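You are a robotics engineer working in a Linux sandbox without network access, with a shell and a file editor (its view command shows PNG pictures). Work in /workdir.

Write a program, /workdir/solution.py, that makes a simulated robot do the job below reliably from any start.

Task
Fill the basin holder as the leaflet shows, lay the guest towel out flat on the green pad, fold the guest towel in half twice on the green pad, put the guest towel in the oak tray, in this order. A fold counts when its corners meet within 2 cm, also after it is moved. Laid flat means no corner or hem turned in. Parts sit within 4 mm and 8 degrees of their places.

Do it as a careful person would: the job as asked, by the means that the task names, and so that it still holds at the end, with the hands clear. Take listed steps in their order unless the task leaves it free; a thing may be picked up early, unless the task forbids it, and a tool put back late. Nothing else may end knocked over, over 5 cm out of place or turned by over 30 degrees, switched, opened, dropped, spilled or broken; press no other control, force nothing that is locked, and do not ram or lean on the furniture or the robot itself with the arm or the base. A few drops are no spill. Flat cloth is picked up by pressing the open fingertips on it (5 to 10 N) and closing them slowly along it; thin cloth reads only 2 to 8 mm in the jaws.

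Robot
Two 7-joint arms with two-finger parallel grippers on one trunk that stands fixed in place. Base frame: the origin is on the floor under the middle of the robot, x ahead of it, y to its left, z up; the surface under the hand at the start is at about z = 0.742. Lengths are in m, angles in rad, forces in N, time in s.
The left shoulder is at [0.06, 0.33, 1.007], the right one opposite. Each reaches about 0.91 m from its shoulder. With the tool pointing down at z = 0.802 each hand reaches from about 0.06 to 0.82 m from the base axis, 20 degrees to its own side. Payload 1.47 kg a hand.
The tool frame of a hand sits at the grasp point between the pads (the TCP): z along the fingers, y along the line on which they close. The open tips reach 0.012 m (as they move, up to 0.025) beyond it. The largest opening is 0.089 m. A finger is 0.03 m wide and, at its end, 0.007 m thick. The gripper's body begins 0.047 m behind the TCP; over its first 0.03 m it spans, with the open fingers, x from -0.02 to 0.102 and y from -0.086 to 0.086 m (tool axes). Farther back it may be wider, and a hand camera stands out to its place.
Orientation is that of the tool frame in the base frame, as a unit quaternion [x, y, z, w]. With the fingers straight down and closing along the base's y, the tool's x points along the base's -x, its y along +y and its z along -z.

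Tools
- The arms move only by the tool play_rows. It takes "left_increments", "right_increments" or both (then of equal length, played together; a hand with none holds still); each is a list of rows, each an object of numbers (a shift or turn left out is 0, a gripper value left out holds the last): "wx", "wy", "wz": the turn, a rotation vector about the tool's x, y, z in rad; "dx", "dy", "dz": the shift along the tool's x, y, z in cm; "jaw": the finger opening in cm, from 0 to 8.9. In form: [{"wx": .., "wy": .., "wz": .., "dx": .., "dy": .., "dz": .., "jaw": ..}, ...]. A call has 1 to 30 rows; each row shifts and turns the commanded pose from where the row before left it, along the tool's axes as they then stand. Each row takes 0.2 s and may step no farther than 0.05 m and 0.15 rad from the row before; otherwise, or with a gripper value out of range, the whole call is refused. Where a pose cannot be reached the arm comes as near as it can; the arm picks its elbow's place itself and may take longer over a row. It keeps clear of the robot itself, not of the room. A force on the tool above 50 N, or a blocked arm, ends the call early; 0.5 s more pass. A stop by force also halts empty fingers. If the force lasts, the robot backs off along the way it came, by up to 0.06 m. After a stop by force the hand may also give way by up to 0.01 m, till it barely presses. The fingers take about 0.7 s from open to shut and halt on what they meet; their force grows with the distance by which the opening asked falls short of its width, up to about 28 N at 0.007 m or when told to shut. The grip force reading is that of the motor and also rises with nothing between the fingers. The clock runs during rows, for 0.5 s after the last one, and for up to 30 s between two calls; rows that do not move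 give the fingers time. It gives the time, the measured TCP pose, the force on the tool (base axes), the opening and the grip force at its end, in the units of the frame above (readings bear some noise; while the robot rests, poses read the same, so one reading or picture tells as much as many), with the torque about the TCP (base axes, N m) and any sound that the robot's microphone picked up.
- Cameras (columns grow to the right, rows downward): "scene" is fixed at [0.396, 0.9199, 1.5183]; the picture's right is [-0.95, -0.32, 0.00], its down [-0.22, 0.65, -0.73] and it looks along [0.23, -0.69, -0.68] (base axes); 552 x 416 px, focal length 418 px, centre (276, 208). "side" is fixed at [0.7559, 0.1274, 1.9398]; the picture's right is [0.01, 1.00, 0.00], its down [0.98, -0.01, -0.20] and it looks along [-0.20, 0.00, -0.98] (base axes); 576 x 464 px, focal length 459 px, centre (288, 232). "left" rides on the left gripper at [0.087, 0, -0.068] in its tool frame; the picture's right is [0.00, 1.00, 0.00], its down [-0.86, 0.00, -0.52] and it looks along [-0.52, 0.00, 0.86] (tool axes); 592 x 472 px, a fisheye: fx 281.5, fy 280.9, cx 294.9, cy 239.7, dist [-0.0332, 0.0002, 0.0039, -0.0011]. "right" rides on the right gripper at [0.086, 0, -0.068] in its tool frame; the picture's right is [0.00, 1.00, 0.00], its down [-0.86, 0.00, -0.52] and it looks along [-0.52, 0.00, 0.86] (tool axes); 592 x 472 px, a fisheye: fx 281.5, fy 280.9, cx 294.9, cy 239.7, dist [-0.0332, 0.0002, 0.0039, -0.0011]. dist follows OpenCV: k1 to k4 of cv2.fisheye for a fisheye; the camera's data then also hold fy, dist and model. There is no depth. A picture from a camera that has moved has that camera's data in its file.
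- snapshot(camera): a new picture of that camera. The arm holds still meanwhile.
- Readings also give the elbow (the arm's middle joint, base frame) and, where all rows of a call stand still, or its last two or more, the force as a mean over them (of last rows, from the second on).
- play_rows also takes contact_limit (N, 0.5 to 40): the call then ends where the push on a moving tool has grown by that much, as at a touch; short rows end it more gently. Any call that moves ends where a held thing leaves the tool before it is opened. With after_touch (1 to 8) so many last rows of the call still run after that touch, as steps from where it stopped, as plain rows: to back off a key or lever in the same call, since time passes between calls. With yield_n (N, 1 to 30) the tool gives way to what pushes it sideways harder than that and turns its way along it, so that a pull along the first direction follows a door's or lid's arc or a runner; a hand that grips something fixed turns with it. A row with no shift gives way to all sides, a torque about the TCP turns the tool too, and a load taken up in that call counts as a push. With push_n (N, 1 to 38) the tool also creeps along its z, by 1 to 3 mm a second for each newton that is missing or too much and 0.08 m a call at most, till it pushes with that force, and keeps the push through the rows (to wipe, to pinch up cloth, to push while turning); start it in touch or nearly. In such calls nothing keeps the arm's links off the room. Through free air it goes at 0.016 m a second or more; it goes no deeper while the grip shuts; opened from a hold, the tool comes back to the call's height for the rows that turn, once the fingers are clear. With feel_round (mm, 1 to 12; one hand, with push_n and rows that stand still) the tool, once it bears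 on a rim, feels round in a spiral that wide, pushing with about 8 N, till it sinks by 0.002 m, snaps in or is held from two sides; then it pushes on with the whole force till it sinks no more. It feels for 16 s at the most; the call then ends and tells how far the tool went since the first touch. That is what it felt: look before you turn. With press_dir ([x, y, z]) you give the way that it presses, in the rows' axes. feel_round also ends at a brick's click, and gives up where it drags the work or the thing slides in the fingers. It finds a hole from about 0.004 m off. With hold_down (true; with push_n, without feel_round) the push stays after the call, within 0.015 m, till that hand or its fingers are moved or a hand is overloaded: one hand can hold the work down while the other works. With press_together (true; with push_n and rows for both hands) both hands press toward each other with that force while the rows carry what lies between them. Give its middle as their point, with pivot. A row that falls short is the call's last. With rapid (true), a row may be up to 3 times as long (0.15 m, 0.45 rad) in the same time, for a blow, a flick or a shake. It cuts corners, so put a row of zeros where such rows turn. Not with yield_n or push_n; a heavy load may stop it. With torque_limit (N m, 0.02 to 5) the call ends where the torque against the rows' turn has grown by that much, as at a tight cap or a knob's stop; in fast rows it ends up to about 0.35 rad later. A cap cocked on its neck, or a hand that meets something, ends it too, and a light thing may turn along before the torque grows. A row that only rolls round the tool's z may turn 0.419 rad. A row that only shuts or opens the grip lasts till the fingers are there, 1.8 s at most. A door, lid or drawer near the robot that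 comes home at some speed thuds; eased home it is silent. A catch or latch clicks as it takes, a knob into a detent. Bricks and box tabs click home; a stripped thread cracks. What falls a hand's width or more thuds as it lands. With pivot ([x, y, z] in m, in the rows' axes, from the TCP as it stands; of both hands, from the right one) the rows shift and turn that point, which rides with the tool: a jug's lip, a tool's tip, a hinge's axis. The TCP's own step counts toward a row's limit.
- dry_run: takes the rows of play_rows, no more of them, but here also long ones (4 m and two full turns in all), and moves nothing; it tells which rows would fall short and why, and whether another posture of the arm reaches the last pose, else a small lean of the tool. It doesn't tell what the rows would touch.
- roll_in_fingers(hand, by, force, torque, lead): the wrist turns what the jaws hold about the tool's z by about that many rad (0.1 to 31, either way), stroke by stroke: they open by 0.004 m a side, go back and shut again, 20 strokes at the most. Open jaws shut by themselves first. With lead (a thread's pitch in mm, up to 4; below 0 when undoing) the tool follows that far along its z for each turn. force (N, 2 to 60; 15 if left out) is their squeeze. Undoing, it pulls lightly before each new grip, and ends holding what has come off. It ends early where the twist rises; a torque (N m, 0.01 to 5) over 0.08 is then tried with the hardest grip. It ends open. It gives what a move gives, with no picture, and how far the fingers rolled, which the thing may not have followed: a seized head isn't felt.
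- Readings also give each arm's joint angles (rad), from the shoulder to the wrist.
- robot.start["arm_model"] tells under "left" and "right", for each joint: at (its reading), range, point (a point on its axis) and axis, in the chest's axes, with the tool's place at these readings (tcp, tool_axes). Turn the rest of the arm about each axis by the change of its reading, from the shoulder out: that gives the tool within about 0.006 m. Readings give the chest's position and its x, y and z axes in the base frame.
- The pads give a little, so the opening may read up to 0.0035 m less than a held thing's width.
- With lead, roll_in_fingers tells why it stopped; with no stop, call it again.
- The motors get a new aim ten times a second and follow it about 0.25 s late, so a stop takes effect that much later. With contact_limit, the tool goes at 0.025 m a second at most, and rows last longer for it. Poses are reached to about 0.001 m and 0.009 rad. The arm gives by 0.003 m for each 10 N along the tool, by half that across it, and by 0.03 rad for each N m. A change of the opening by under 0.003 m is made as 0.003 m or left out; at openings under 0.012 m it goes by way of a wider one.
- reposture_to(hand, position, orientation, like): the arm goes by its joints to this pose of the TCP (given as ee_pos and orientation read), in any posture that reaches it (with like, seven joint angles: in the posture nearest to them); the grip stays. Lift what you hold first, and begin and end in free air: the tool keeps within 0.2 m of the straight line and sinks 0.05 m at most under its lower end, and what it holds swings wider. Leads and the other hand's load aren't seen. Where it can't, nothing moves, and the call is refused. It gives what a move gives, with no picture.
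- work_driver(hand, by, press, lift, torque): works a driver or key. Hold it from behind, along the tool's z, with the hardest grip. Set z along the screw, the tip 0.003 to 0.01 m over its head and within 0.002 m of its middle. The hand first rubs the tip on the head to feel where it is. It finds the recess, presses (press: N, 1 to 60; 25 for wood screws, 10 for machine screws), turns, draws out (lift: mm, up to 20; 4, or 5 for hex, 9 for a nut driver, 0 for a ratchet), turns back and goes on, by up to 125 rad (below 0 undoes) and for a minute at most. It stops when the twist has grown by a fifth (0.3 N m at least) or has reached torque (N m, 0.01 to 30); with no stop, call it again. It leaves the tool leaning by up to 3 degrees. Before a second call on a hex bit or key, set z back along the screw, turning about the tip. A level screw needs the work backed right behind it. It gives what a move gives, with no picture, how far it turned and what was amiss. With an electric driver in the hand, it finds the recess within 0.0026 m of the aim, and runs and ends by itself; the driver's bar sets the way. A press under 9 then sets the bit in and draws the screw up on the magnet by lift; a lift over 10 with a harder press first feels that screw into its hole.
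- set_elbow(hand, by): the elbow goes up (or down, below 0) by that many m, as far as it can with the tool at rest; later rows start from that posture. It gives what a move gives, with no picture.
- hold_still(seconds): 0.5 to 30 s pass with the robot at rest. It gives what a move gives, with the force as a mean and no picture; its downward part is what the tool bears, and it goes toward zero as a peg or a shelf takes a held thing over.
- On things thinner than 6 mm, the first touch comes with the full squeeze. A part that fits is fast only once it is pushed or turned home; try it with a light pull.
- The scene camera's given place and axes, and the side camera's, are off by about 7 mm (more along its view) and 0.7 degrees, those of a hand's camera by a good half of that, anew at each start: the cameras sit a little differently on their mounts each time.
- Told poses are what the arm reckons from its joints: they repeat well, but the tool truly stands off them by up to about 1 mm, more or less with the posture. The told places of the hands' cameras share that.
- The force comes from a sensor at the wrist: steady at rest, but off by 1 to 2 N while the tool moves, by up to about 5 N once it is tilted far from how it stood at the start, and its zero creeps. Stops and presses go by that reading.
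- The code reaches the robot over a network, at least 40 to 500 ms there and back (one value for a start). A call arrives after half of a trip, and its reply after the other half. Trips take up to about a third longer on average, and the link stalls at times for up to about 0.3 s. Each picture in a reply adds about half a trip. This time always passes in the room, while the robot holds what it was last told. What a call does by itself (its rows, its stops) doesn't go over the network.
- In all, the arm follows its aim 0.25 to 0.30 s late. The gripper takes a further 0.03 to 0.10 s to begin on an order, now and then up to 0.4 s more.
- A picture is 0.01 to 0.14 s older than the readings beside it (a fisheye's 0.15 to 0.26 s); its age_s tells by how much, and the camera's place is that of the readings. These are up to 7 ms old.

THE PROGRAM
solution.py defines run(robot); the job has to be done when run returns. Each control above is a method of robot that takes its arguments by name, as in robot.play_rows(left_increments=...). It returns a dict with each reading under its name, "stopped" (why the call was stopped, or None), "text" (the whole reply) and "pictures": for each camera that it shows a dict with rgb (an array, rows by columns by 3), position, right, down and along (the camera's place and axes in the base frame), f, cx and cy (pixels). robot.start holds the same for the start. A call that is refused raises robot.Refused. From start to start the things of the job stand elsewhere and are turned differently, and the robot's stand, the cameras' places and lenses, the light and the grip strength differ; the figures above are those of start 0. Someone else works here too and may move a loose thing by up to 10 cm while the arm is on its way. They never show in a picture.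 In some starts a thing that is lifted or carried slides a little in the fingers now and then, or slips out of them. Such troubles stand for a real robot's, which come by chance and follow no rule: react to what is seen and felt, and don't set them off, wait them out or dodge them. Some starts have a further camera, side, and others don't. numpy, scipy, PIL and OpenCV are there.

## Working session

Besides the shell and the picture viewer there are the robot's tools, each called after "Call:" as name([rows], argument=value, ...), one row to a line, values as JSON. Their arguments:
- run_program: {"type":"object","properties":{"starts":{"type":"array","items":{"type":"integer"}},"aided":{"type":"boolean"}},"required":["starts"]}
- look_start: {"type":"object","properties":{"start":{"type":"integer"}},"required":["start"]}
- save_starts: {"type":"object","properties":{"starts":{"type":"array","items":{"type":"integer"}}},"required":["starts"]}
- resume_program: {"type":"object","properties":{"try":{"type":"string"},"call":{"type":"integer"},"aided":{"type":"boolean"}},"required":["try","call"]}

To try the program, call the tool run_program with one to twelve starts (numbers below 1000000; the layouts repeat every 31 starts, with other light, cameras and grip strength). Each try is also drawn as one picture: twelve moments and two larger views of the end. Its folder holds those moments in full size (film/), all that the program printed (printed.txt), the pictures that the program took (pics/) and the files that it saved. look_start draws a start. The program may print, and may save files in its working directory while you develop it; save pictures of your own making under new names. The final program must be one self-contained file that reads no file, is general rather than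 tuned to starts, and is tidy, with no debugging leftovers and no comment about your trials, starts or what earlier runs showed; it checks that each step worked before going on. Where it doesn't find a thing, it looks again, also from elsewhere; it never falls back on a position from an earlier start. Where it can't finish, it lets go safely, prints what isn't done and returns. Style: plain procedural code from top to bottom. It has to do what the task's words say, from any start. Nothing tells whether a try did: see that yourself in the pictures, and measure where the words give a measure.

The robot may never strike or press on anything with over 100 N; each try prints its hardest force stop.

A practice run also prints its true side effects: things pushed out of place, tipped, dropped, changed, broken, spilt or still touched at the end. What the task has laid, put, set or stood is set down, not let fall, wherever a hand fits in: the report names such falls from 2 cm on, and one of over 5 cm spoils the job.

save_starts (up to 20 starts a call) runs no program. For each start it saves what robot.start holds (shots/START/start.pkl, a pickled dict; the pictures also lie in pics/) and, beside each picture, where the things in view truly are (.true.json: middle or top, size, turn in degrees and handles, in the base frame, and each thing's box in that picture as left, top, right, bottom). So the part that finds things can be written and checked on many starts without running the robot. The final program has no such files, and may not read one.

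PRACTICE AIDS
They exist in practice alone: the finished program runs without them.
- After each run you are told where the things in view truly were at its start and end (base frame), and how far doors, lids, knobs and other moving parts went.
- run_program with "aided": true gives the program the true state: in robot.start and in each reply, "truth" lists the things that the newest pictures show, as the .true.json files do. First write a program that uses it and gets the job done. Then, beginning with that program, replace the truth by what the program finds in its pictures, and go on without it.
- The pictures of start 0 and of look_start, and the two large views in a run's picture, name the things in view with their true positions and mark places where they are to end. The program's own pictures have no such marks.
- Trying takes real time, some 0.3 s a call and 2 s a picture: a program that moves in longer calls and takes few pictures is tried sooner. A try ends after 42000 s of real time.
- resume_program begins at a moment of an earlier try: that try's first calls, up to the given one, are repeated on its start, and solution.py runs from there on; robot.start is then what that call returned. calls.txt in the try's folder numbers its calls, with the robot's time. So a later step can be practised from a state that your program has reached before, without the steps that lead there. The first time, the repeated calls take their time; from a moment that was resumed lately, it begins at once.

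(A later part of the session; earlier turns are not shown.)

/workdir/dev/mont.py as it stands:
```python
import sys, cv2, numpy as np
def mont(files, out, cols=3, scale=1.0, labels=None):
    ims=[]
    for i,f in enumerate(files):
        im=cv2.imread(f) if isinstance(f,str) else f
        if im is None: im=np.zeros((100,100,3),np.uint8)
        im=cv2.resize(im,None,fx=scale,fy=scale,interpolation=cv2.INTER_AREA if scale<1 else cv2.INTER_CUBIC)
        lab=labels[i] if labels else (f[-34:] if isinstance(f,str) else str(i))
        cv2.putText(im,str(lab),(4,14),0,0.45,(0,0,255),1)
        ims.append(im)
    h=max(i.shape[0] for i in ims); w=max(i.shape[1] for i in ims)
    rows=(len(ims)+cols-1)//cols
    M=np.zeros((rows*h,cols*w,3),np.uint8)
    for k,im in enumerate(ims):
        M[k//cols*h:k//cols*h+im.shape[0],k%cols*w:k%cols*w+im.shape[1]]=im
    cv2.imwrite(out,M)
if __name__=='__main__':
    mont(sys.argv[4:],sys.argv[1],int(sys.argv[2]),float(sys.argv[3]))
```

Call:
run_program(starts=[0,1,3], aided=true)

```text
start 0: the program ran to its end; ended at 38 s after 14 calls; force stops 0; side effects: guest towel is still touched; picture: runs/004_start0/film.png
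truly, at the start (base frame, m): basin holder middle [0.518, 0.32, 0.757], turned -7.0 degrees; toothbrush tube middle [0.695, 0.483, 0.79], turned -123.0 degrees; tooth beaker middle [0.389, 0.453, 0.783], turned 157.0 degrees; mouthwash bottle middle [0.704, 0.383, 0.782], turned -61.0 degrees; hand cream bottle middle [0.625, 0.579, 0.782], turned -63.0 degrees; wrapped soap middle [0.485, 0.554, 0.762], turned 132.0 degrees; guest towel middle [0.539, -0.01, 0.763], its own corners [[0.43, 0.007, 0.745], [0.505, -0.079, 0.746], [0.63, -0.158, 0.748], [0.448, 0.001, 0.804]], 26% lying open; green pad top [0.578, 0.05, 0.742], turned -90.0 degrees; towel tray top [0.538, -0.34, 0.746], turned -90.0 degrees; oak tray middle [0.538, -0.34, 0.754], turned -90.0 degrees
truly, at the end (base frame, m): basin holder middle [0.518, 0.32, 0.757], turned -7.0 degrees; toothbrush tube middle [0.695, 0.483, 0.79], turned -123.0 degrees; tooth beaker middle [0.389, 0.453, 0.783], turned 157.0 degrees; mouthwash bottle middle [0.704, 0.383, 0.782], turned -61.0 degrees; hand cream bottle middle [0.625, 0.579, 0.782], turned -63.0 degrees; wrapped soap middle [0.485, 0.554, 0.762], turned 132.0 degrees; guest towel middle [0.534, 0.038, 1.079], its own corners [[0.485, 0.049, 1.111], [0.504, -0.001, 0.968], [0.478, 0.076, 0.983], [0.497, 0.05, 1.194]], 12% lying open; green pad top [0.578, 0.05, 0.742], turned -90.0 degrees; towel tray top [0.538, -0.34, 0.746], turned -90.0 degrees; oak tray middle [0.538, -0.34, 0.754], turned -90.0 degrees
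 o 0.0887 0.0 q [ 0.08 -0.09  0.1   2.05  0.    1.18 -0.12]
     right [0.4603, -0.0486, 1.0154] F [0.1, -0.1, -0.2] o 0.0887 0.1 q [ 0.52  0.04  0.09  1.86 -0.    1.25 -2.53]
     towel [[0.43, 0.007, 0.745], [0.505, -0.079, 0.746], [0.63, -0.158, 0.748], [0.448, 0.001, 0.804]] 0.26 0.805 {}
[7.8 real 18] repost
     left [0.5002, 0.2498, 1.0003] F [-0.2, -0.1, 0.2] o 0.0887 0.0 q [ 0.08 -0.1   0.1   2.05  0.    1.18 -0.12]
     right [0.5001, -0.2501, 0.9996] F [-0.2, 0.2, 0.1] o 0.0887 0.0 q [ 0.26 -0.1  -0.08  2.05 -0.    1.18 -0.12]
     towel [[0.43, 0.007, 0.745], [0.505, -0.079, 0.746], [0.63, -0.158, 0.748], [0.448, 0.001, 0.804]] 0.26 0.805 {}
[11.2 real 26] above
     left [0.4623, -0.0001, 0.8846] F [-0.2, 0.1, 0.2] o 0.0499 0.0 q [ 0.45  0.26  0.25  1.97 -0.07  0.92  0.61]
     right [0.5002, -0.25, 0.9997] F [-0.1, 0.2, 0.1] o 0.0887 0.0 q [ 0.26 -0.1  -0.08  2.05 -0.    1.18 -0.12]
     towel [[0.43, 0.007, 0.745], [0.505, -0.079, 0.746], [0.63, -0.158, 0.748], [0.448, 0.001, 0.804]] 0.26 0.805 {}
[14.1 real 44] down
     left [0.4625, -0.0013, 0.8074] F [-0.1, 0.1, 0.5] o 0.0499 0.0 q [ 0.47  0.4   0.22  2.02 -0.12  0.73  0.65]
     right [0.5001, -0.2501, 0.9996] F [-0.1, 0.2, -0.1] o 0.0887 0.0 q [ 0.26 -0.1  -0.08  2.05 -0.    1.18 -0.12]
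     towel [[0.43, 0.007, 0.745], [0.505, -0.079, 0.745], [0.63, -0.158, 0.747], [0.447, 0.002, 0.791]] 0.26 0.794 {}
[31.1 real 229] shut
     left [0.4627, -0.0012, 0.8075] F [0.0, 0.2, 0.6] o 0.0068 14.9 q [ 0.47  0.4   0.22  2.02 -0.12  0.73  0.65]
     right [0.5001, -0.2501, 0.9996] F [-0.2, 0.4, 0.1] o 0.0887 0.1 q [ 0.26 -0.1  -0.08  2.05 -0.    1.18 -0.12]
     towel [[0.429, 0.007, 0.745], [0.505, -0.079, 0.745], [0.63, -0.158, 0.745], [0.445, 0.002, 0.787]] 0.26 0.794 {}
[36.0 real 292] up
     left [0.5007, 0.0494, 1.2199] F [0.0, 0.3, -0.6] o 0.0068 14.5 q [ 0.4  -0.24  0.2   1.79 -0.15  1.02  0.35]
     right [0.3497, -0.2502, 0.9503] F [-0.4, 0.5, -0.3] o 0.0887 0.1 q [-0.46 -0.78 -0.02  3.07  1.33  1.24 -2.24]
     towel [[0.488, 0.052, 1.11], [0.515, 0.002, 0.967], [0.496, 0.079, 0.98], [0.497, 0.051, 1.194]] 0.12 1.214 {}
[36.0 real 320] later
     left [0.5007, 0.0494, 1.2199] F [0.0, 0.3, -0.6] o 0.0068 14.5 q [ 0.4  -0.24  0.2   1.79 -0.15  1.02  0.35]
     right [0.3497, -0.2502, 0.9503] F [-0.4, 0.5, -0.3] o 0.0887 0.1 q [-0.46 -0.78 -0.02  3.07  1.33  1.24 -2.24]
     towel [[0.486, 0.049, 1.111], [0.511, -0.002, 0.968], [0.478, 0.073, 0.982], [0.497, 0.05, 1.194]] 0.13 1.214 {}

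start 1: the program ran to its end; ended at 20 s after 14 calls; force stops 0; side effects: guest towel is still touched; picture: runs/004_start1/film.png
truly, at the start (base frame, m): basin holder middle [0.63, 0.32, 0.755], turned 174.0 degrees; toothbrush tube middle [0.857, 0.379, 0.79], turned -126.0 degrees; tooth beaker middle [0.556, 0.471, 0.783], turned -85.0 degrees; mouthwash bottle middle [0.7, 0.47, 0.782], turned -135.0 degrees; hand cream bottle middle [0.476, 0.45, 0.782], turned -165.0 degrees; wrapped soap middle [0.637, 0.478, 0.762], turned 85.0 degrees; guest towel middle [0.626, -0.018, 0.764], its own corners [[0.511, -0.042, 0.745], [0.615, -0.096, 0.745], [0.759, -0.117, 0.745], [0.531, -0.035, 0.787]], 26% lying open; green pad top [0.678, 0.0, 0.742], turned -90.0 degrees; towel tray top [0.638, -0.39, 0.746], turned -90.0 degrees; oak tray middle [0.638, -0.39, 0.754], turned -90.0 degrees
truly, at the end (base frame, m): basin holder middle [0.63, 0.32, 0.755], turned 174.0 degrees; toothbrush tube middle [0.857, 0.379, 0.79], turned -126.0 degrees; tooth beaker middle [0.556, 0.471, 0.783], turned -85.0 degrees; mouthwash bottle middle [0.7, 0.47, 0.782], turned -135.0 degrees; hand cream bottle middle [0.476, 0.45, 0.782], turned -165.0 degrees; wrapped soap middle [0.637, 0.478, 0.762], turned 85.0 degrees; guest towel middle [0.539, 0.039, 1.088], its own corners [[0.456, 0.014, 1.128], [0.522, 0.058, 0.966], [0.485, -0.013, 0.993], [0.495, 0.051, 1.204]], 14% lying open; green pad top [0.678, 0.0, 0.742], turned -90.0 degrees; towel tray top [0.638, -0.39, 0.746], turned -90.0 degrees; oak tray middle [0.638, -0.39, 0.754], turned -90.0 degrees
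89 0.1 q [ 0.25 -0.09 -0.07  2.05 -0.    1.19 -0.12]
     right [0.4444, -0.1295, 1.0174] F [-0.1, -0.3, -0.1] o 0.0889 0.1 q [ 0.94 -0.16 -0.43  2.06 -0.07  1.24 -2.6 ]
     towel [[0.511, -0.042, 0.745], [0.615, -0.096, 0.745], [0.759, -0.117, 0.745], [0.531, -0.035, 0.787]] 0.26 0.795 {}
[7.4 real 17] repost
     left [0.5001, 0.2502, 1.0002] F [0.0, -0.1, 0.0] o 0.0889 0.0 q [ 0.25 -0.09 -0.07  2.05 -0.    1.19 -0.12]
     right [0.5, -0.25, 0.9997] F [0.1, 0.0, -0.1] o 0.0889 0.1 q [ 0.24 -0.09 -0.06  2.05 -0.01  1.18 -0.11]
     towel [[0.511, -0.042, 0.745], [0.615, -0.096, 0.745], [0.759, -0.117, 0.745], [0.531, -0.035, 0.787]] 0.26 0.795 {}
[9.6 real 24] above
     left [0.5461, -0.0326, 0.8657] F [0.4, 0.1, 0.4] o 0.0499 0.0 q [ 0.52  0.56  0.16  1.57 -0.1   1.03  0.88]
     right [0.4999, -0.2496, 0.9999] F [0.2, 0.0, 0.1] o 0.0889 0.1 q [ 0.24 -0.09 -0.06  2.05 -0.01  1.18 -0.12]
     towel [[0.511, -0.042, 0.745], [0.615, -0.096, 0.745], [0.759, -0.117, 0.745], [0.531, -0.035, 0.787]] 0.26 0.795 {}
[11.3 real 35] down
     left [0.5461, -0.0316, 0.7906] F [0.3, -0.1, 0.7] o 0.0499 0.1 q [ 0.52  0.67  0.14  1.62 -0.12  0.86  0.89]
     right [0.4999, -0.2497, 0.9999] F [0.3, -0.2, 0.0] o 0.0889 0.0 q [ 0.24 -0.09 -0.06  2.05 -0.01  1.18 -0.12]
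     towel [[0.512, -0.042, 0.745], [0.615, -0.097, 0.745], [0.759, -0.117, 0.745], [0.531, -0.035, 0.771]] 0.27 0.792 {}
[14.3 real 74] shut
     left [0.5459, -0.0314, 0.7902] F [-0.2, 0.2, 0.7] o 0.0081 13.8 q [ 0.52  0.67  0.14  1.63 -0.12  0.86  0.89]
     right [0.4999, -0.2498, 0.9998] F [0.1, -0.2, 0.1] o 0.0889 0.1 q [ 0.24 -0.09 -0.06  2.05 -0.01  1.18 -0.12]
     towel [[0.514, -0.039, 0.745], [0.615, -0.096, 0.745], [0.758, -0.118, 0.745], [0.535, -0.035, 0.78]] 0.26 0.796 {}
[18.8 real 143] up
     left [0.4989, 0.0502, 1.2196] F [0.3, 0.0, -0.6] o 0.0068 11.3 q [ 0.48 -0.24  0.14  1.8  -0.18  1.01  0.38]
     right [0.35, -0.2501, 0.9502] F [0.0, 0.4, -0.1] o 0.0889 0.0 q [-0.47 -0.76 -0.02  3.07  1.34  1.25 -2.25]
     towel [[0.455, 0.014, 1.128], [0.529, 0.06, 0.965], [0.484, -0.01, 0.992], [0.495, 0.051, 1.203]] 0.15 1.218 {}
[18.8 real 155] later
     left [0.4989, 0.0502, 1.2196] F [0.3, 0.0, -0.6] o 0.0068 11.3 q [ 0.48 -0.24  0.14  1.8  -0.18  1.01  0.38]
     right [0.35, -0.2501, 0.9502] F [0.0, 0.4, -0.1] o 0.0889 0.0 q [-0.47 -0.76 -0.02  3.07  1.34  1.25 -2.25]
     towel [[0.456, 0.014, 1.128], [0.526, 0.058, 0.966], [0.485, -0.009, 0.992], [0.495, 0.051, 1.204]] 0.14 1.218 {}

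start 3: the program ran to its end; ended at 37 s after 14 calls; force stops 0; side effects: none; picture: runs/004_start3/film.png
truly, at the start (base frame, m): basin holder middle [0.633, 0.54, 0.755], turned -75.0 degrees; toothbrush tube middle [0.741, 0.345, 0.79], turned -95.0 degrees; tooth beaker middle [0.805, 0.382, 0.783], turned -81.0 degrees; mouthwash bottle middle [0.481, 0.598, 0.782], turned -58.0 degrees; hand cream bottle middle [0.493, 0.514, 0.782], turned 172.0 degrees; wrapped soap middle [0.494, 0.384, 0.762], turned 156.0 degrees; guest towel middle [0.576, 0.003, 0.764], its own corners [[0.483, -0.06, 0.745], [0.587, -0.071, 0.749], [0.727, -0.05, 0.749], [0.512, -0.042, 0.802]], 26% lying open; green pad top [0.628, 0.05, 0.742], turned -90.0 degrees; towel tray top [0.588, -0.34, 0.746], turned -90.0 degrees; oak tray middle [0.588, -0.34, 0.754], turned -90.0 degrees
truly, at the end (base frame, m): basin holder middle [0.633, 0.54, 0.755], turned -75.0 degrees; toothbrush tube middle [0.741, 0.345, 0.79], turned -95.0 degrees; tooth beaker middle [0.805, 0.382, 0.783], turned -81.0 degrees; mouthwash bottle middle [0.481, 0.598, 0.782], turned -58.0 degrees; hand cream bottle middle [0.493, 0.514, 0.782], turned 172.0 degrees; wrapped soap middle [0.494, 0.384, 0.762], turned 156.0 degrees; guest towel middle [0.575, 0.003, 0.763], its own corners [[0.483, -0.061, 0.745], [0.584, -0.071, 0.75], [0.727, -0.05, 0.749], [0.504, -0.044, 0.787]], 26% lying open; green pad top [0.628, 0.05, 0.742], turned -90.0 degrees; towel tray top [0.588, -0.34, 0.746], turned -90.0 degrees; oak tray middle [0.588, -0.34, 0.754], turned -90.0 degrees
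0.2, -0.4] o 0.0888 0.1 q [ 0.08 -0.1   0.1   2.05  0.01  1.18 -0.13]
     right [0.4569, -0.0734, 1.035] F [-0.1, 0.1, -0.1] o 0.0888 0.1 q [ 0.49 -0.02  0.08  1.87  0.    1.29 -2.57]
     towel [[0.483, -0.06, 0.745], [0.587, -0.071, 0.749], [0.727, -0.05, 0.749], [0.512, -0.042, 0.802]] 0.26 0.802 {}
[7.7 real 18] repost
     left [0.4998, 0.2498, 1.0002] F [0.1, 0.2, -0.3] o 0.0888 0.0 q [ 0.08 -0.1   0.1   2.05  0.01  1.18 -0.13]
     right [0.5002, -0.2503, 0.9998] F [0.1, 0.0, 0.0] o 0.0888 0.0 q [ 0.22 -0.09 -0.04  2.05 -0.    1.18 -0.12]
     towel [[0.483, -0.06, 0.745], [0.587, -0.071, 0.749], [0.727, -0.05, 0.749], [0.512, -0.042, 0.802]] 0.26 0.802 {}
[10.0 real 24] above
     left [0.5242, -0.0336, 0.881] F [-0.4, 0.3, -0.2] o 0.05 0.1 q [ 0.54  0.48  0.15  1.65 -0.08  1.02  1.33]
     right [0.5001, -0.2503, 0.9999] F [0.1, 0.2, 0.0] o 0.0888 0.1 q [ 0.22 -0.1  -0.04  2.05 -0.    1.18 -0.12]
     towel [[0.483, -0.06, 0.745], [0.587, -0.071, 0.749], [0.727, -0.05, 0.749], [0.512, -0.042, 0.802]] 0.26 0.802 {}
[11.6 real 33] down
     left [0.5249, -0.0332, 0.8054] F [0.0, 0.1, -0.1] o 0.05 0.1 q [ 0.55  0.59  0.14  1.71 -0.1   0.85  1.34]
     right [0.5001, -0.25, 0.9999] F [0.3, 0.1, 0.1] o 0.0888 0.0 q [ 0.22 -0.1  -0.04  2.05 -0.    1.18 -0.12]
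     towel [[0.483, -0.06, 0.745], [0.587, -0.071, 0.749], [0.727, -0.05, 0.749], [0.511, -0.04, 0.794]] 0.26 0.794 {}
[32.3 real 222] shut
     left [0.525, -0.0331, 0.8058] F [0.0, -0.1, 0.0] o 0.0 0.3 q [ 0.55  0.59  0.14  1.71 -0.1   0.85  1.34]
     right [0.5001, -0.2499, 0.9999] F [0.0, 0.0, -0.3] o 0.0888 0.1 q [ 0.22 -0.1  -0.04  2.05 -0.    1.18 -0.12]
     towel [[0.483, -0.06, 0.745], [0.584, -0.071, 0.751], [0.727, -0.05, 0.749], [0.505, -0.043, 0.781]] 0.26 0.793 {}
[36.7 real 246] up
     left [0.5005, 0.0505, 1.2205] F [-0.1, 0.5, -0.4] o 0.0 0.0 q [ 0.51 -0.24  0.11  1.8  -0.18  1.01  0.38]
     right [0.3498, -0.2504, 0.9509] F [0.5, 0.0, 0.0] o 0.0888 0.0 q [-0.47 -0.76 -0.02  3.06  1.33  1.26 -2.25]
     towel [[0.483, -0.061, 0.745], [0.584, -0.071, 0.75], [0.727, -0.05, 0.749], [0.504, -0.044, 0.787]] 0.26 0.794 {}
[36.7 real 252] later
     left [0.5005, 0.0505, 1.2205] F [-0.1, 0.5, -0.4] o 0.0 0.0 q [ 0.51 -0.24  0.11  1.8  -0.18  1.01  0.38]
     right [0.3498, -0.2504, 0.9509] F [0.5, 0.0, 0.0] o 0.0888 0.0 q [-0.47 -0.76 -0.02  3.06  1.33  1.26 -2.25]
     towel [[0.483, -0.061, 0.745], [0.584, -0.071, 0.75], [0.727, -0.05, 0.749], [0.504, -0.044, 0.787]] 0.26 0.794 {}
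```

```bash
cd /workdir; for s in 0 1 3; do paste -sd' ' runs/004_start$s/calls.txt; done; grep '!' runs/004_start*/printed.txt | head; ls runs/004_start0/pics/*.png; python3 dev/mont.py v/m1.png 3 1 $(ls runs/004_start0/pics/*.png | tail -7) $(ls runs/004_start1/pics/*.png | tail -4 | head -2)
```

```text
1 4.0 s reposture_to 2 7.8 s reposture_to 3 8.1 s snapshot 4 11.2 s play_rows 5 11.5 s snapshot 6 14.1 s play_rows 7 14.5 s snapshot 8 31.1 s play_rows 9 31.5 s snapshot 10 36.0 s play_rows 11 36.3 s snapshot 12 36.9 s snapshot 13 37.4 s snapshot 14 37.9 s snapshot
1 3.8 s reposture_to 2 7.4 s reposture_to 3 7.5 s snapshot 4 9.6 s play_rows 5 9.8 s snapshot 6 11.3 s play_rows 7 11.4 s snapshot 8 14.3 s play_rows 9 14.5 s snapshot 10 18.8 s play_rows 11 19.0 s snapshot 12 19.2 s snapshot 13 19.4 s snapshot 14 19.6 s snapshot
1 4.1 s reposture_to 2 7.7 s reposture_to 3 7.8 s snapshot 4 10.0 s play_rows 5 10.1 s snapshot 6 11.6 s play_rows 7 11.7 s snapshot 8 32.3 s play_rows 9 32.4 s snapshot 10 36.7 s play_rows 11 36.8 s snapshot 12 36.9 s snapshot 13 37.0 s snapshot 14 37.2 s snapshot
runs/004_start0/pics/000_left.png
runs/004_start0/pics/000_right.png
runs/004_start0/pics/000_scene.png
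runs/004_start0/pics/000_side.png
runs/004_start0/pics/004_scene.png
runs/004_start0/pics/006_left.png
runs/004_start0/pics/009_left.png
runs/004_start0/pics/012_left.png
runs/004_start0/pics/014_scene.png
runs/004_start0/pics/015_right.png
runs/004_start0/pics/016_left.png
runs/004_start0/pics/017_side.png
```

View /workdir/v/m1.png

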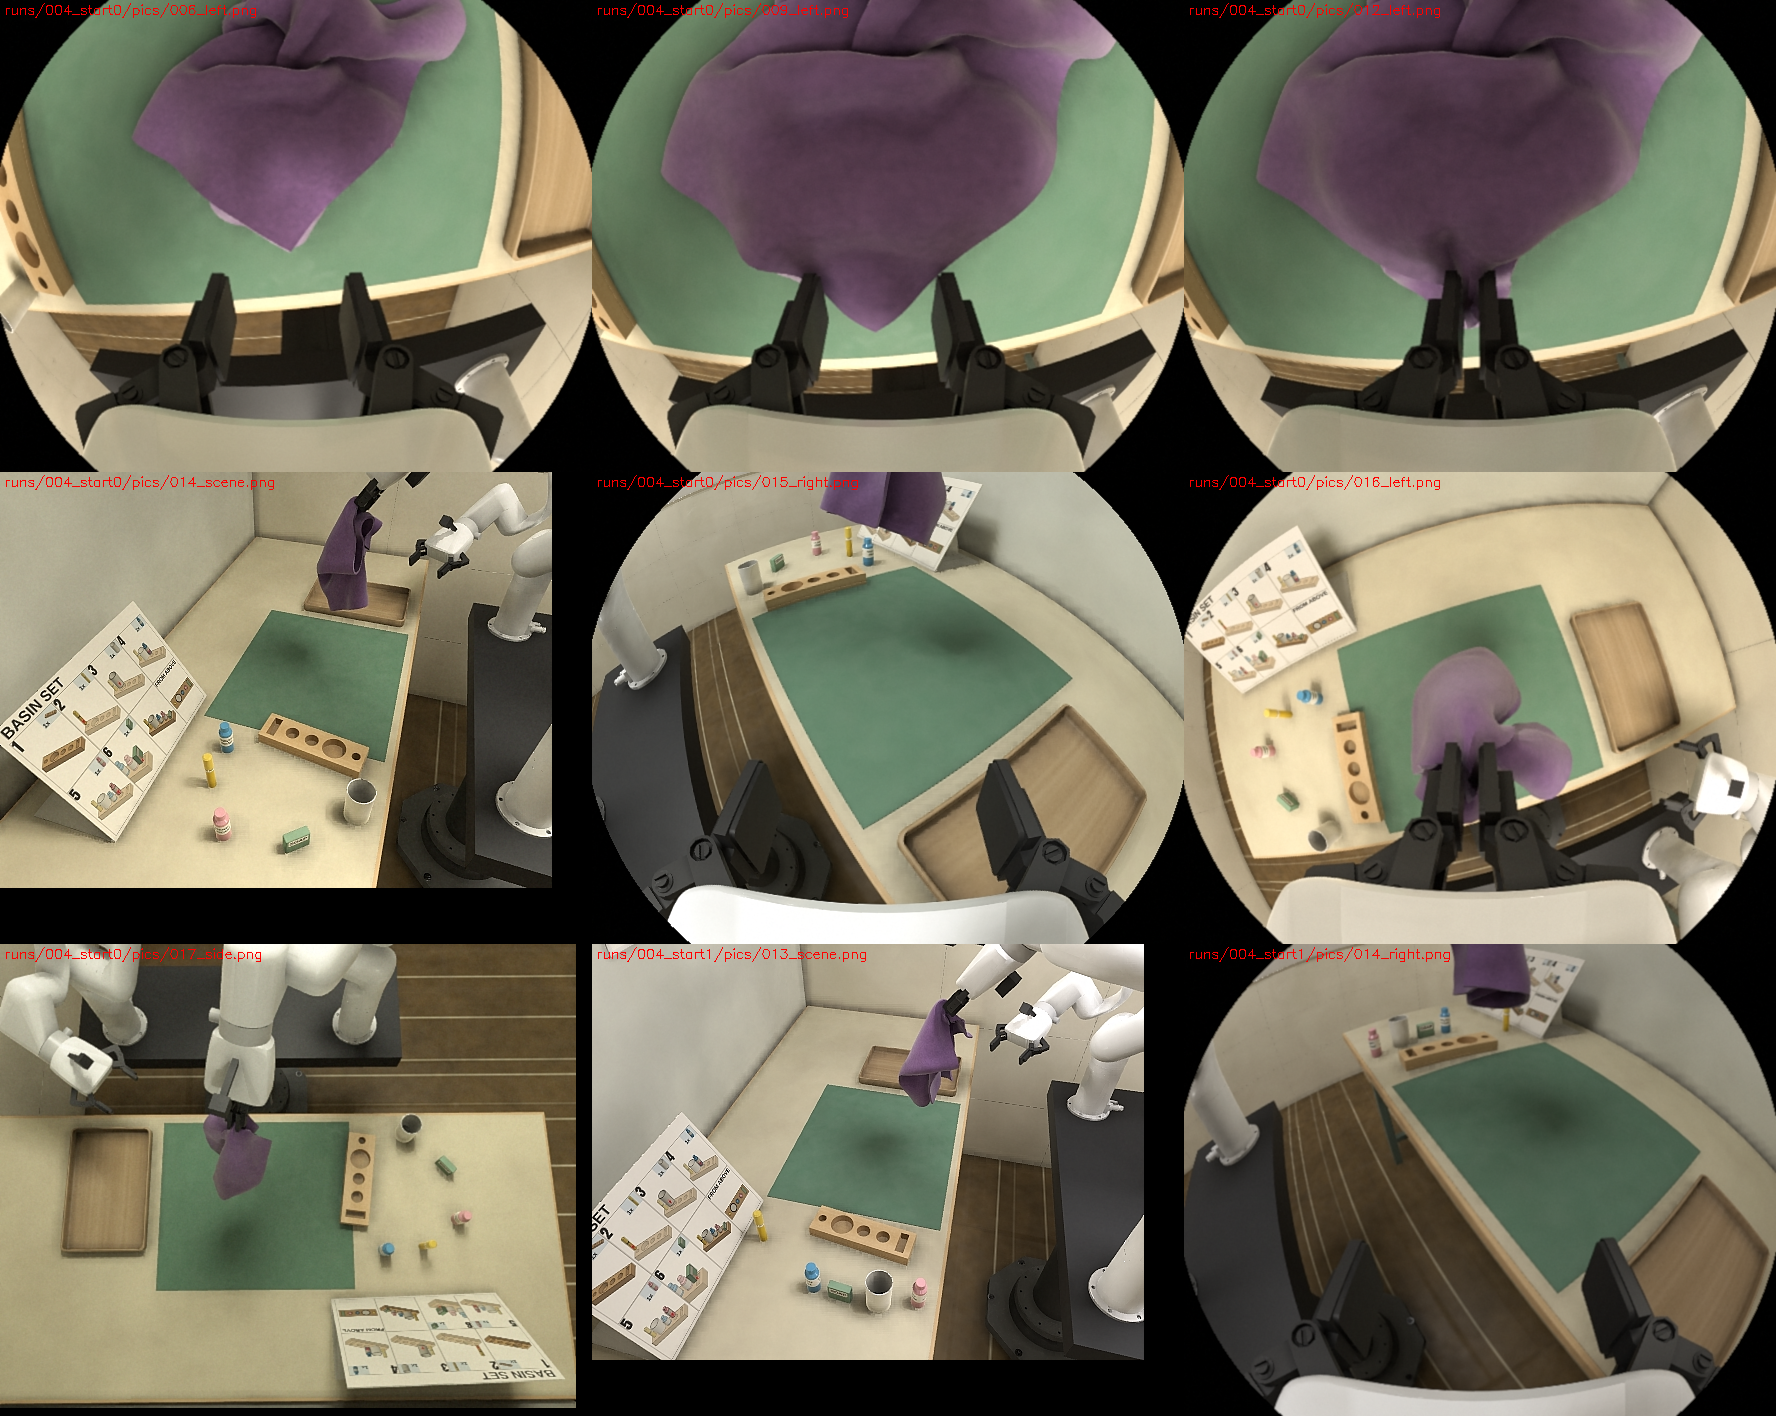

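Call:
run_program(starts=[0,17], aided=true)

```text
start 0: the program ran to its end; ended at 37 s after 19 calls; force stops 2, the hardest at 92 N; side effects: guest towel is still touched; picture: runs/005_start0/film.png
truly, at the start (base frame, m): basin holder middle [0.518, 0.32, 0.757], turned -7.0 degrees; toothbrush tube middle [0.695, 0.483, 0.79], turned -123.0 degrees; tooth beaker middle [0.389, 0.453, 0.783], turned 157.0 degrees; mouthwash bottle middle [0.704, 0.383, 0.782], turned -61.0 degrees; hand cream bottle middle [0.625, 0.579, 0.782], turned -63.0 degrees; wrapped soap middle [0.485, 0.554, 0.762], turned 132.0 degrees; guest towel middle [0.539, -0.01, 0.763], its own corners [[0.43, 0.007, 0.745], [0.505, -0.079, 0.746], [0.63, -0.158, 0.748], [0.448, 0.001, 0.804]], 26% lying open; green pad top [0.578, 0.05, 0.742], turned -90.0 degrees; towel tray top [0.538, -0.34, 0.746], turned -90.0 degrees; oak tray middle [0.538, -0.34, 0.754], turned -90.0 degrees
truly, at the end (base frame, m): basin holder middle [0.518, 0.32, 0.757], turned -7.0 degrees; toothbrush tube middle [0.695, 0.483, 0.79], turned -123.0 degrees; tooth beaker middle [0.389, 0.453, 0.783], turned 157.0 degrees; mouthwash bottle middle [0.704, 0.383, 0.782], turned -61.0 degrees; hand cream bottle middle [0.625, 0.579, 0.782], turned -63.0 degrees; wrapped soap middle [0.485, 0.554, 0.762], turned 132.0 degrees; guest towel middle [0.456, -0.16, 0.86], its own corners [[0.441, -0.07, 0.745], [0.529, -0.16, 0.745], [0.514, -0.153, 1.102], [0.553, -0.222, 0.862]], 22% lying open; green pad top [0.578, 0.05, 0.742], turned -90.0 degrees; towel tray top [0.538, -0.34, 0.746], turned -90.0 degrees; oak tray middle [0.538, -0.34, 0.754], turned -90.0 degrees
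8]
     towel [[0.434, -0.064, 0.759], [0.489, -0.098, 0.85], [0.519, -0.038, 1.242], [0.507, -0.136, 1.022]] 0.09 1.246 {}
   ! play_rows stops so far: 1, the hardest at 92 N
   ! play_rows stopped in row 6 (left hand): the force on the tool passed its limit at 92 N (the readings are from after the stop); the commanded pose is now the measured one
   stopped: stopped in row 6 (left hand): the force on the tool passed its limit at 92 N (the readings are from after the stop); the commanded pose is now the measured one
[28.2 real 231] before
     left [0.4008, 0.0454, 0.7954] F [-0.1, -0.4, 0.0] o 0.0887 0.0 q [ 0.84  0.61 -0.41  2.74  2.6   1.8  -3.04]
     right [0.5009, -0.0481, 1.2481] F [-0.2, 0.3, -0.8] o 0.0043 28.0 q [ 0.54  0.06  0.05  1.24 -0.03  1.54  0.08]
     towel [[0.446, -0.073, 0.758], [0.505, -0.096, 0.849], [0.52, -0.038, 1.242], [0.514, -0.131, 1.021]] 0.1 1.246 {}
   ! play_rows stops so far: 2, the hardest at 92 N
   ! play_rows stopped in row 3 (left hand): the force on the tool passed its limit at 78 N (the readings are from after the stop); the commanded pose is now the measured one
   stopped: stopped in row 3 (left hand): the force on the tool passed its limit at 78 N (the readings are from after the stop); the commanded pose is now the measured one
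[30.1 real 249] at
     left [0.4078, 0.0303, 0.793] F [0.1, -0.3, 0.1] o 0.0887 0.0 q [ 0.86  0.59 -0.37  2.71  2.67  1.72 -3.03]
     right [0.5013, -0.0489, 1.2481] F [-0.3, 0.1, -0.7] o 0.0043 28.0 q [ 0.54  0.06  0.05  1.25 -0.03  1.54  0.08]
     towel [[0.44, -0.076, 0.759], [0.502, -0.093, 0.849], [0.52, -0.039, 1.242], [0.518, -0.129, 1.02]] 0.1 1.246 {}
   ! play_rows stops so far: 2, the hardest at 92 N
[31.7 real 268] shut
     left [0.4077, 0.0306, 0.7932] F [-0.1, 0.1, 2.8] o 0.0 19.0 q [ 0.86  0.59 -0.37  2.71  2.67  1.73 -3.03]
     right [0.5012, -0.0483, 1.248] F [-0.1, 0.3, -0.7] o 0.0043 28.2 q [ 0.54  0.06  0.05  1.25 -0.03  1.54  0.08]
     towel [[0.444, -0.071, 0.758], [0.5, -0.094, 0.849], [0.52, -0.038, 1.242], [0.514, -0.13, 1.021]] 0.1 1.246 {}
   ! play_rows stops so far: 2, the hardest at 92 N
[35.5 real 307] diag
     left [0.5009, 0.1703, 1.1002] F [-0.2, -0.2, -0.3] o 0.0 19.1 q [ 0.59 -0.26 -0.51  2.11  0.71  1.14 -0.98]
     right [0.4999, -0.1696, 1.1006] F [-0.2, 0.6, -0.4] o 0.004 27.9 q [ 0.44 -0.25 -0.38  2.11  0.76  1.16 -1.01]
     towel [[0.441, -0.07, 0.745], [0.529, -0.16, 0.745], [0.513, -0.152, 1.102], [0.554, -0.22, 0.863]] 0.22 1.102 {}

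start 17: the program ran to its end; ended at 35 s after 19 calls; force stops 2, the hardest at 118 N; side effects: guest towel is still touched; picture: runs/005_start17/film.png
truly, at the start (base frame, m): basin holder middle [0.411, 0.461, 0.755], turned -82.0 degrees; toothbrush tube middle [0.638, 0.405, 0.79], turned -92.0 degrees; tooth beaker middle [0.519, 0.437, 0.783], turned 41.0 degrees; mouthwash bottle middle [0.66, 0.349, 0.782], turned -31.0 degrees; hand cream bottle middle [0.534, 0.531, 0.782], turned 59.0 degrees; wrapped soap middle [0.627, 0.48, 0.762], turned -8.0 degrees; guest towel middle [0.602, 0.038, 0.765], its own corners [[0.485, 0.043, 0.745], [0.574, -0.037, 0.746], [0.718, -0.089, 0.747], [0.511, 0.046, 0.799]], 27% lying open; towel tray top [0.538, -0.34, 0.746], turned -90.0 degrees
truly, at the end (base frame, m): basin holder middle [0.411, 0.461, 0.755], turned -82.0 degrees; toothbrush tube middle [0.638, 0.405, 0.79], turned -92.0 degrees; tooth beaker middle [0.519, 0.437, 0.783], turned 41.0 degrees; mouthwash bottle middle [0.66, 0.349, 0.782], turned -31.0 degrees; hand cream bottle middle [0.534, 0.531, 0.782], turned 59.0 degrees; wrapped soap middle [0.627, 0.48, 0.762], turned -8.0 degrees; guest towel middle [0.503, -0.017, 0.991], its own corners [[0.465, 0.157, 1.036], [0.524, 0.15, 0.943], [0.515, -0.148, 1.102], [0.537, -0.168, 0.86]], 22% lying open; green pad top [0.578, 0.05, 0.742], turned -90.0 degrees; towel tray top [0.538, -0.34, 0.746], turned -90.0 degrees; oak tray middle [0.538, -0.34, 0.754], turned -90.0 degrees
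 [[0.461, -0.063, 0.763], [0.492, -0.109, 0.856], [0.521, -0.036, 1.241], [0.536, -0.023, 1.031]] 0.1 1.245 {}
   ! play_rows stops so far: 1, the hardest at 118 N
   ! play_rows stopped in row 6 (left hand): the force on the tool passed its limit at 118 N (the readings are from after the stop); the commanded pose is now the measured one
   stopped: stopped in row 6 (left hand): the force on the tool passed its limit at 118 N (the readings are from after the stop); the commanded pose is now the measured one
[26.5 real 200] before
     left [0.4194, 0.045, 0.7981] F [-1.5, 0.2, 3.5] o 0.0888 0.0 q [ 0.82  0.66 -0.44  2.68  2.56  1.84 -3.  ]
     right [0.4994, -0.0484, 1.2485] F [0.2, 0.2, -1.0] o 0.0049 18.1 q [ 0.55  0.05  0.04  1.26 -0.03  1.54  0.09]
     towel [[0.449, -0.069, 0.764], [0.467, -0.117, 0.856], [0.52, -0.036, 1.241], [0.529, -0.029, 1.027]] 0.1 1.245 {}
   ! play_rows stops so far: 2, the hardest at 118 N
   ! play_rows stopped in row 3 (left hand): the force on the tool passed its limit at 82 N (the readings are from after the stop); the commanded pose is now the measured one
   stopped: stopped in row 3 (left hand): the force on the tool passed its limit at 82 N (the readings are from after the stop); the commanded pose is now the measured one
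[28.1 real 212] at
     left [0.427, 0.0285, 0.7957] F [-0.5, -0.6, 0.7] o 0.0888 0.0 q [ 0.84  0.63 -0.4   2.65  2.61  1.74 -2.99]
     right [0.4996, -0.0483, 1.2482] F [0.3, -0.2, -1.1] o 0.0049 18.7 q [ 0.55  0.05  0.04  1.26 -0.03  1.54  0.09]
     towel [[0.45, -0.061, 0.763], [0.478, -0.11, 0.855], [0.521, -0.036, 1.24], [0.537, -0.03, 1.028]] 0.1 1.245 {}
   ! play_rows stops so far: 2, the hardest at 118 N
[29.7 real 228] shut
     left [0.4269, 0.0282, 0.796] F [0.4, -0.2, 0.0] o 0.0027 26.5 q [ 0.84  0.63 -0.39  2.65  2.62  1.75 -2.99]
     right [0.4995, -0.0481, 1.2482] F [0.0, -0.1, -1.3] o 0.0049 18.3 q [ 0.55  0.05  0.04  1.26 -0.03  1.54  0.09]
     towel [[0.468, -0.054, 0.763], [0.485, -0.096, 0.854], [0.52, -0.036, 1.24], [0.531, -0.033, 1.026]] 0.09 1.245 {}
   ! play_rows stops so far: 2, the hardest at 118 N
[33.3 real 273] diag
     left [0.4983, 0.1715, 1.0999] F [-0.4, -0.2, -0.6] o 0.0027 27.4 q [ 0.61 -0.28 -0.52  2.12  0.71  1.13 -0.99]
     right [0.4999, -0.1702, 1.1009] F [-0.4, -0.4, -0.6] o 0.0049 18.1 q [ 0.46 -0.25 -0.4   2.1   0.75  1.17 -1.  ]
     towel [[0.459, 0.15, 1.039], [0.515, 0.151, 0.944], [0.515, -0.148, 1.102], [0.535, -0.165, 0.859]] 0.23 1.11 {}
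```

```bash
cd /workdir; cut -d' ' -f1 /tmp/load.txt | paste -sd' '; for d in runs/005*; do paste -sd' ' $d/calls.txt; cut -c1-170 $d/printed.txt | sed 's/ q \[.*//'; done
```

```text
0.00 0.00 0.00 0.00 0.00 0.00 0.00 0.00 0.00 0.00 0.00 0.00 0.00 0.00 0.00 0.00 0.00 0.00 0.00 0.00 0.00 0.08 0.07 0.06 0.05 0.04 0.03 0.03 0.02 0.02 0.02 0.01 0.01 0.01 0.01 0.00 0.00 0.00 0.00 0.00
1 4.2 s reposture_to 2 9.5 s reposture_to 3 10.8 s play_rows 4 11.1 s snapshot 5 13.2 s play_rows 6 20.5 s play_rows 7 20.9 s snapshot 8 24.9 s play_rows 9 25.3 s snapshot 10 25.8 s snapshot 11 28.2 s play_rows 12 28.5 s snapshot 13 30.1 s play_rows 14 31.7 s play_rows 15 32.1 s snapshot 16 35.5 s play_rows 17 35.9 s snapshot 18 36.4 s snapshot 19 37.0 s snapshot
[0.0 real -0] 
     left [0.3945, 0.3835, 1.083] F [0.0, 0.0, 0.0] o 0.0887 0.1
     right [0.4602, -0.0485, 1.0154] F [0.0, 0.0, 0.0] o 0.0887 0.0
     towel [[0.43, 0.007, 0.745], [0.505, -0.079, 0.746], [0.63, -0.158, 0.748], [0.448, 0.001, 0.804]] 0.26 0.805 {}
[9.5 real 30] repost
     left [0.4499, 0.3002, 1.0001] F [-0.2, 0.1, 0.4] o 0.0887 0.0
     right [0.621, -0.1425, 0.8426] F [-0.5, 0.2, 0.0] o 0.0887 0.1
     towel [[0.43, 0.007, 0.745], [0.505, -0.079, 0.746], [0.63, -0.158, 0.748], [0.448, 0.001, 0.804]] 0.26 0.805 {}
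[10.8 real 36] above
     left [0.4498, 0.3002, 1.0002] F [-0.4, 0.2, 0.6] o 0.0887 0.0
     right [0.6207, -0.1431, 0.7818] F [-0.1, 0.2, 0.6] o 0.0403 0.0
     towel [[0.43, 0.007, 0.745], [0.505, -0.079, 0.746], [0.631, -0.156, 0.746], [0.448, 0.001, 0.804]] 0.26 0.805 {}
   ! play_rows stopped in row 5 (right hand): the force on the tool changed by as much as was asked; the commanded pose now lies on the row's line, as far along as the to
   stopped: stopped in row 5 (right hand): the force on the tool changed by as much as was asked; the commanded pose now lies on the row's line, as far along as the tool 
[13.2 real 59] down
     left [0.4499, 0.3002, 1.0002] F [-0.4, 0.1, 0.4] o 0.0887 0.0
     right [0.6199, -0.1434, 0.7661] F [-0.9, -0.1, 2.4] o 0.0397 0.0
     towel [[0.43, 0.007, 0.745], [0.505, -0.079, 0.746], [0.63, -0.156, 0.745], [0.448, 0.001, 0.804]] 0.26 0.805 {}
[20.5 real 134] shut
     left [0.4499, 0.3002, 1.0002] F [-0.2, 0.1, 0.5] o 0.0887 0.1
     right [0.6198, -0.1432, 0.7668] F [-1.2, -0.3, 3.0] o 0.0043 27.4
     towel [[0.43, 0.007, 0.745], [0.505, -0.079, 0.746], [0.629, -0.159, 0.755], [0.448, 0.001, 0.804]] 0.25 0.805 {}
[24.9 real 188] up
     left [0.4503, 0.2205, 0.9002] F [0.0, 0.2, -0.3] o 0.0887 0.1
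     right [0.5, -0.0472, 1.2496] F [0.0, 0.3, -0.4] o 0.0043 27.8
     towel [[0.444, -0.07, 0.76], [0.486, -0.051, 0.849], [0.518, -0.038, 1.243], [0.515, -0.097, 1.016]] 0.1 1.248 {}
[24.9 real 200] later
     left [0.4503, 0.2205, 0.9002] F [0.0, 0.2, -0.3] o 0.0887 0.1
     right [0.5, -0.0472, 1.2496] F [0.0, 0.3, -0.4] o 0.0043 27.8
     towel [[0.434, -0.064, 0.759], [0.489, -0.098, 0.85], [0.519, -0.038, 1.242], [0.507, -0.136, 1.022]] 0.09 1.246 {}
   ! play_rows stops so far: 1, the hardest at 92 N
   ! play_rows stopped in row 6 (left hand): the force on the tool passed its limit at 92 N (the readings are from after the stop); the commanded pose is now the measured
   stopped: stopped in row 6 (left hand): the force on the tool passed its limit at 92 N (the readings are from after the stop); the commanded pose is now the measured on
[28.2 real 231] before
     left [0.4008, 0.0454, 0.7954] F [-0.1, -0.4, 0.0] o 0.0887 0.0
     right [0.5009, -0.0481, 1.2481] F [-0.2, 0.3, -0.8] o 0.0043 28.0
     towel [[0.446, -0.073, 0.758], [0.505, -0.096, 0.849], [0.52, -0.038, 1.242], [0.514, -0.131, 1.021]] 0.1 1.246 {}
   ! play_rows stops so far: 2, the hardest at 92 N
   ! play_rows stopped in row 3 (left hand): the force on the tool passed its limit at 78 N (the readings are from after the stop); the commanded pose is now the measured
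   stopped: stopped in row 3 (left hand): the force on the tool passed its limit at 78 N (the readings are from after the stop); the commanded pose is now the measured on
[30.1 real 249] at
     left [0.4078, 0.0303, 0.793] F [0.1, -0.3, 0.1] o 0.0887 0.0
     right [0.5013, -0.0489, 1.2481] F [-0.3, 0.1, -0.7] o 0.0043 28.0
     towel [[0.44, -0.076, 0.759], [0.502, -0.093, 0.849], [0.52, -0.039, 1.242], [0.518, -0.129, 1.02]] 0.1 1.246 {}
   ! play_rows stops so far: 2, the hardest at 92 N
[31.7 real 268] shut
     left [0.4077, 0.0306, 0.7932] F [-0.1, 0.1, 2.8] o 0.0 19.0
     right [0.5012, -0.0483, 1.248] F [-0.1, 0.3, -0.7] o 0.0043 28.2
     towel [[0.444, -0.071, 0.758], [0.5, -0.094, 0.849], [0.52, -0.038, 1.242], [0.514, -0.13, 1.021]] 0.1 1.246 {}
   ! play_rows stops so far: 2, the hardest at 92 N
[35.5 real 307] diag
     left [0.5009, 0.1703, 1.1002] F [-0.2, -0.2, -0.3] o 0.0 19.1
     right [0.4999, -0.1696, 1.1006] F [-0.2, 0.6, -0.4] o 0.004 27.9
     towel [[0.441, -0.07, 0.745], [0.529, -0.16, 0.745], [0.513, -0.152, 1.102], [0.554, -0.22, 0.863]] 0.22 1.102 {}
1 4.1 s reposture_to 2 9.2 s reposture_to 3 10.4 s play_rows 4 10.6 s snapshot 5 12.8 s play_rows 6 19.8 s play_rows 7 20.0 s snapshot 8 23.8 s play_rows 9 24.0 s snapshot 10 24.4 s snapshot 11 26.5 s play_rows 12 26.8 s snapshot 13 28.1 s play_rows 14 29.7 s play_rows 15 29.9 s snapshot 16 33.3 s play_rows 17 33.5 s snapshot 18 33.9 s snapshot 19 34.3 s snapshot
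[0.0 real -0] 
     left [0.4089, 0.4043, 1.0723] F [0.0, 0.0, 0.0] o 0.0888 0.1
     right [0.4627, 0.0043, 1.0553] F [0.0, 0.0, 0.0] o 0.0888 0.0
     towel [[0.485, 0.043, 0.745], [0.574, -0.037, 0.746], [0.718, -0.089, 0.747], [0.511, 0.046, 0.799]] 0.27 0.805 {}
[9.2 real 27] repost
     left [0.45, 0.2999, 1.0001] F [-0.4, 0.0, -0.3] o 0.0888 0.0
     right [0.7059, -0.0759, 0.8421] F [-0.2, -0.3, -0.1] o 0.0888 0.2
     towel [[0.485, 0.043, 0.745], [0.574, -0.037, 0.746], [0.718, -0.089, 0.747], [0.511, 0.046, 0.799]] 0.27 0.805 {}
[10.4 real 32] above
     left [0.45, 0.2999, 1.0001] F [-0.2, 0.1, -0.3] o 0.0888 0.2
     right [0.7058, -0.0757, 0.7824] F [0.0, 0.0, 1.3] o 0.0392 0.0
     towel [[0.485, 0.043, 0.745], [0.574, -0.037, 0.746], [0.718, -0.089, 0.747], [0.511, 0.046, 0.799]] 0.27 0.805 {}
   ! play_rows stopped in row 6 (right hand): the force on the tool changed by as much as was asked; the commanded pose now lies on the row's line, as far along as the to
   stopped: stopped in row 6 (right hand): the force on the tool changed by as much as was asked; the commanded pose now lies on the row's line, as far along as the tool 
[12.8 real 51] down
     left [0.45, 0.2999, 1.0001] F [-0.2, 0.1, -0.3] o 0.0888 0.2
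     right [0.7062, -0.0755, 0.7659] F [-0.9, -0.5, 1.2] o 0.0392 0.1
     towel [[0.485, 0.043, 0.745], [0.574, -0.037, 0.746], [0.721, -0.088, 0.746], [0.511, 0.046, 0.799]] 0.26 0.805 {}
[19.8 real 123] shut
     left [0.45, 0.2999, 1.0001] F [-0.2, 0.1, -0.3] o 0.0888 0.1
     right [0.7054, -0.0762, 0.7661] F [-0.6, -0.4, 2.2] o 0.0049 18.1
     towel [[0.485, 0.043, 0.745], [0.574, -0.036, 0.746], [0.721, -0.091, 0.753], [0.511, 0.045, 0.799]] 0.25 0.803 {}
[23.8 real 167] up
     left [0.4507, 0.2198, 0.9003] F [-0.2, -0.2, -0.3] o 0.0888 0.0
     right [0.4986, -0.0479, 1.2482] F [0.4, 0.0, -1.0] o 0.0049 17.8
     towel [[0.408, -0.037, 0.767], [0.454, -0.11, 0.857], [0.52, -0.036, 1.24], [0.542, -0.043, 1.027]] 0.13 1.245 {}
[23.8 real 175] later
     left [0.4507, 0.2198, 0.9003] F [-0.2, -0.2, -0.3] o 0.0888 0.0
     right [0.4986, -0.0479, 1.2482] F [0.4, 0.0, -1.0] o 0.0049 17.8
     towel [[0.461, -0.063, 0.763], [0.492, -0.109, 0.856], [0.521, -0.036, 1.241], [0.536, -0.023, 1.031]] 0.1 1.245 {}
   ! play_rows stops so far: 1, the hardest at 118 N
   ! play_rows stopped in row 6 (left hand): the force on the tool passed its limit at 118 N (the readings are from after the stop); the commanded pose is now the measure
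   stopped: stopped in row 6 (left hand): the force on the tool passed its limit at 118 N (the readings are from after the stop); the commanded pose is now the measured o
[26.5 real 200] before
     left [0.4194, 0.045, 0.7981] F [-1.5, 0.2, 3.5] o 0.0888 0.0
     right [0.4994, -0.0484, 1.2485] F [0.2, 0.2, -1.0] o 0.0049 18.1
     towel [[0.449, -0.069, 0.764], [0.467, -0.117, 0.856], [0.52, -0.036, 1.241], [0.529, -0.029, 1.027]] 0.1 1.245 {}
   ! play_rows stops so far: 2, the hardest at 118 N
   ! play_rows stopped in row 3 (left hand): the force on the tool passed its limit at 82 N (the readings are from after the stop); the commanded pose is now the measured
   stopped: stopped in row 3 (left hand): the force on the tool passed its limit at 82 N (the readings are from after the stop); the commanded pose is now the measured on
[28.1 real 212] at
     left [0.427, 0.0285, 0.7957] F [-0.5, -0.6, 0.7] o 0.0888 0.0
     right [0.4996, -0.0483, 1.2482] F [0.3, -0.2, -1.1] o 0.0049 18.7
     towel [[0.45, -0.061, 0.763], [0.478, -0.11, 0.855], [0.521, -0.036, 1.24], [0.537, -0.03, 1.028]] 0.1 1.245 {}
   ! play_rows stops so far: 2, the hardest at 118 N
[29.7 real 228] shut
     left [0.4269, 0.0282, 0.796] F [0.4, -0.2, 0.0] o 0.0027 26.5
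     right [0.4995, -0.0481, 1.2482] F [0.0, -0.1, -1.3] o 0.0049 18.3
     towel [[0.468, -0.054, 0.763], [0.485, -0.096, 0.854], [0.52, -0.036, 1.24], [0.531, -0.033, 1.026]] 0.09 1.245 {}
   ! play_rows stops so far: 2, the hardest at 118 N
[33.3 real 273] diag
     left [0.4983, 0.1715, 1.0999] F [-0.4, -0.2, -0.6] o 0.0027 27.4
     right [0.4999, -0.1702, 1.1009] F [-0.4, -0.4, -0.6] o 0.0049 18.1
     towel [[0.459, 0.15, 1.039], [0.515, 0.151, 0.944], [0.515, -0.148, 1.102], [0.535, -0.165, 0.859]] 0.23 1.11 {}
```

```bash
cd /workdir; ls runs/005_start0/pics/*.png | tail -9; python3 dev/mont.py v/m1.png 3 1 $(ls runs/005_start0/pics/*.png | tail -9 | head -5) $(ls runs/005_start17/pics/*.png | tail -7 | sed -n '1,2p;5,6p')
```

```text
runs/005_start0/pics/005_right.png
runs/005_start0/pics/009_right.png
runs/005_start0/pics/011_scene.png
runs/005_start0/pics/012_left.png
runs/005_start0/pics/014_left.png
runs/005_start0/pics/018_left.png
runs/005_start0/pics/020_scene.png
runs/005_start0/pics/021_left.png
runs/005_start0/pics/022_right.png
```

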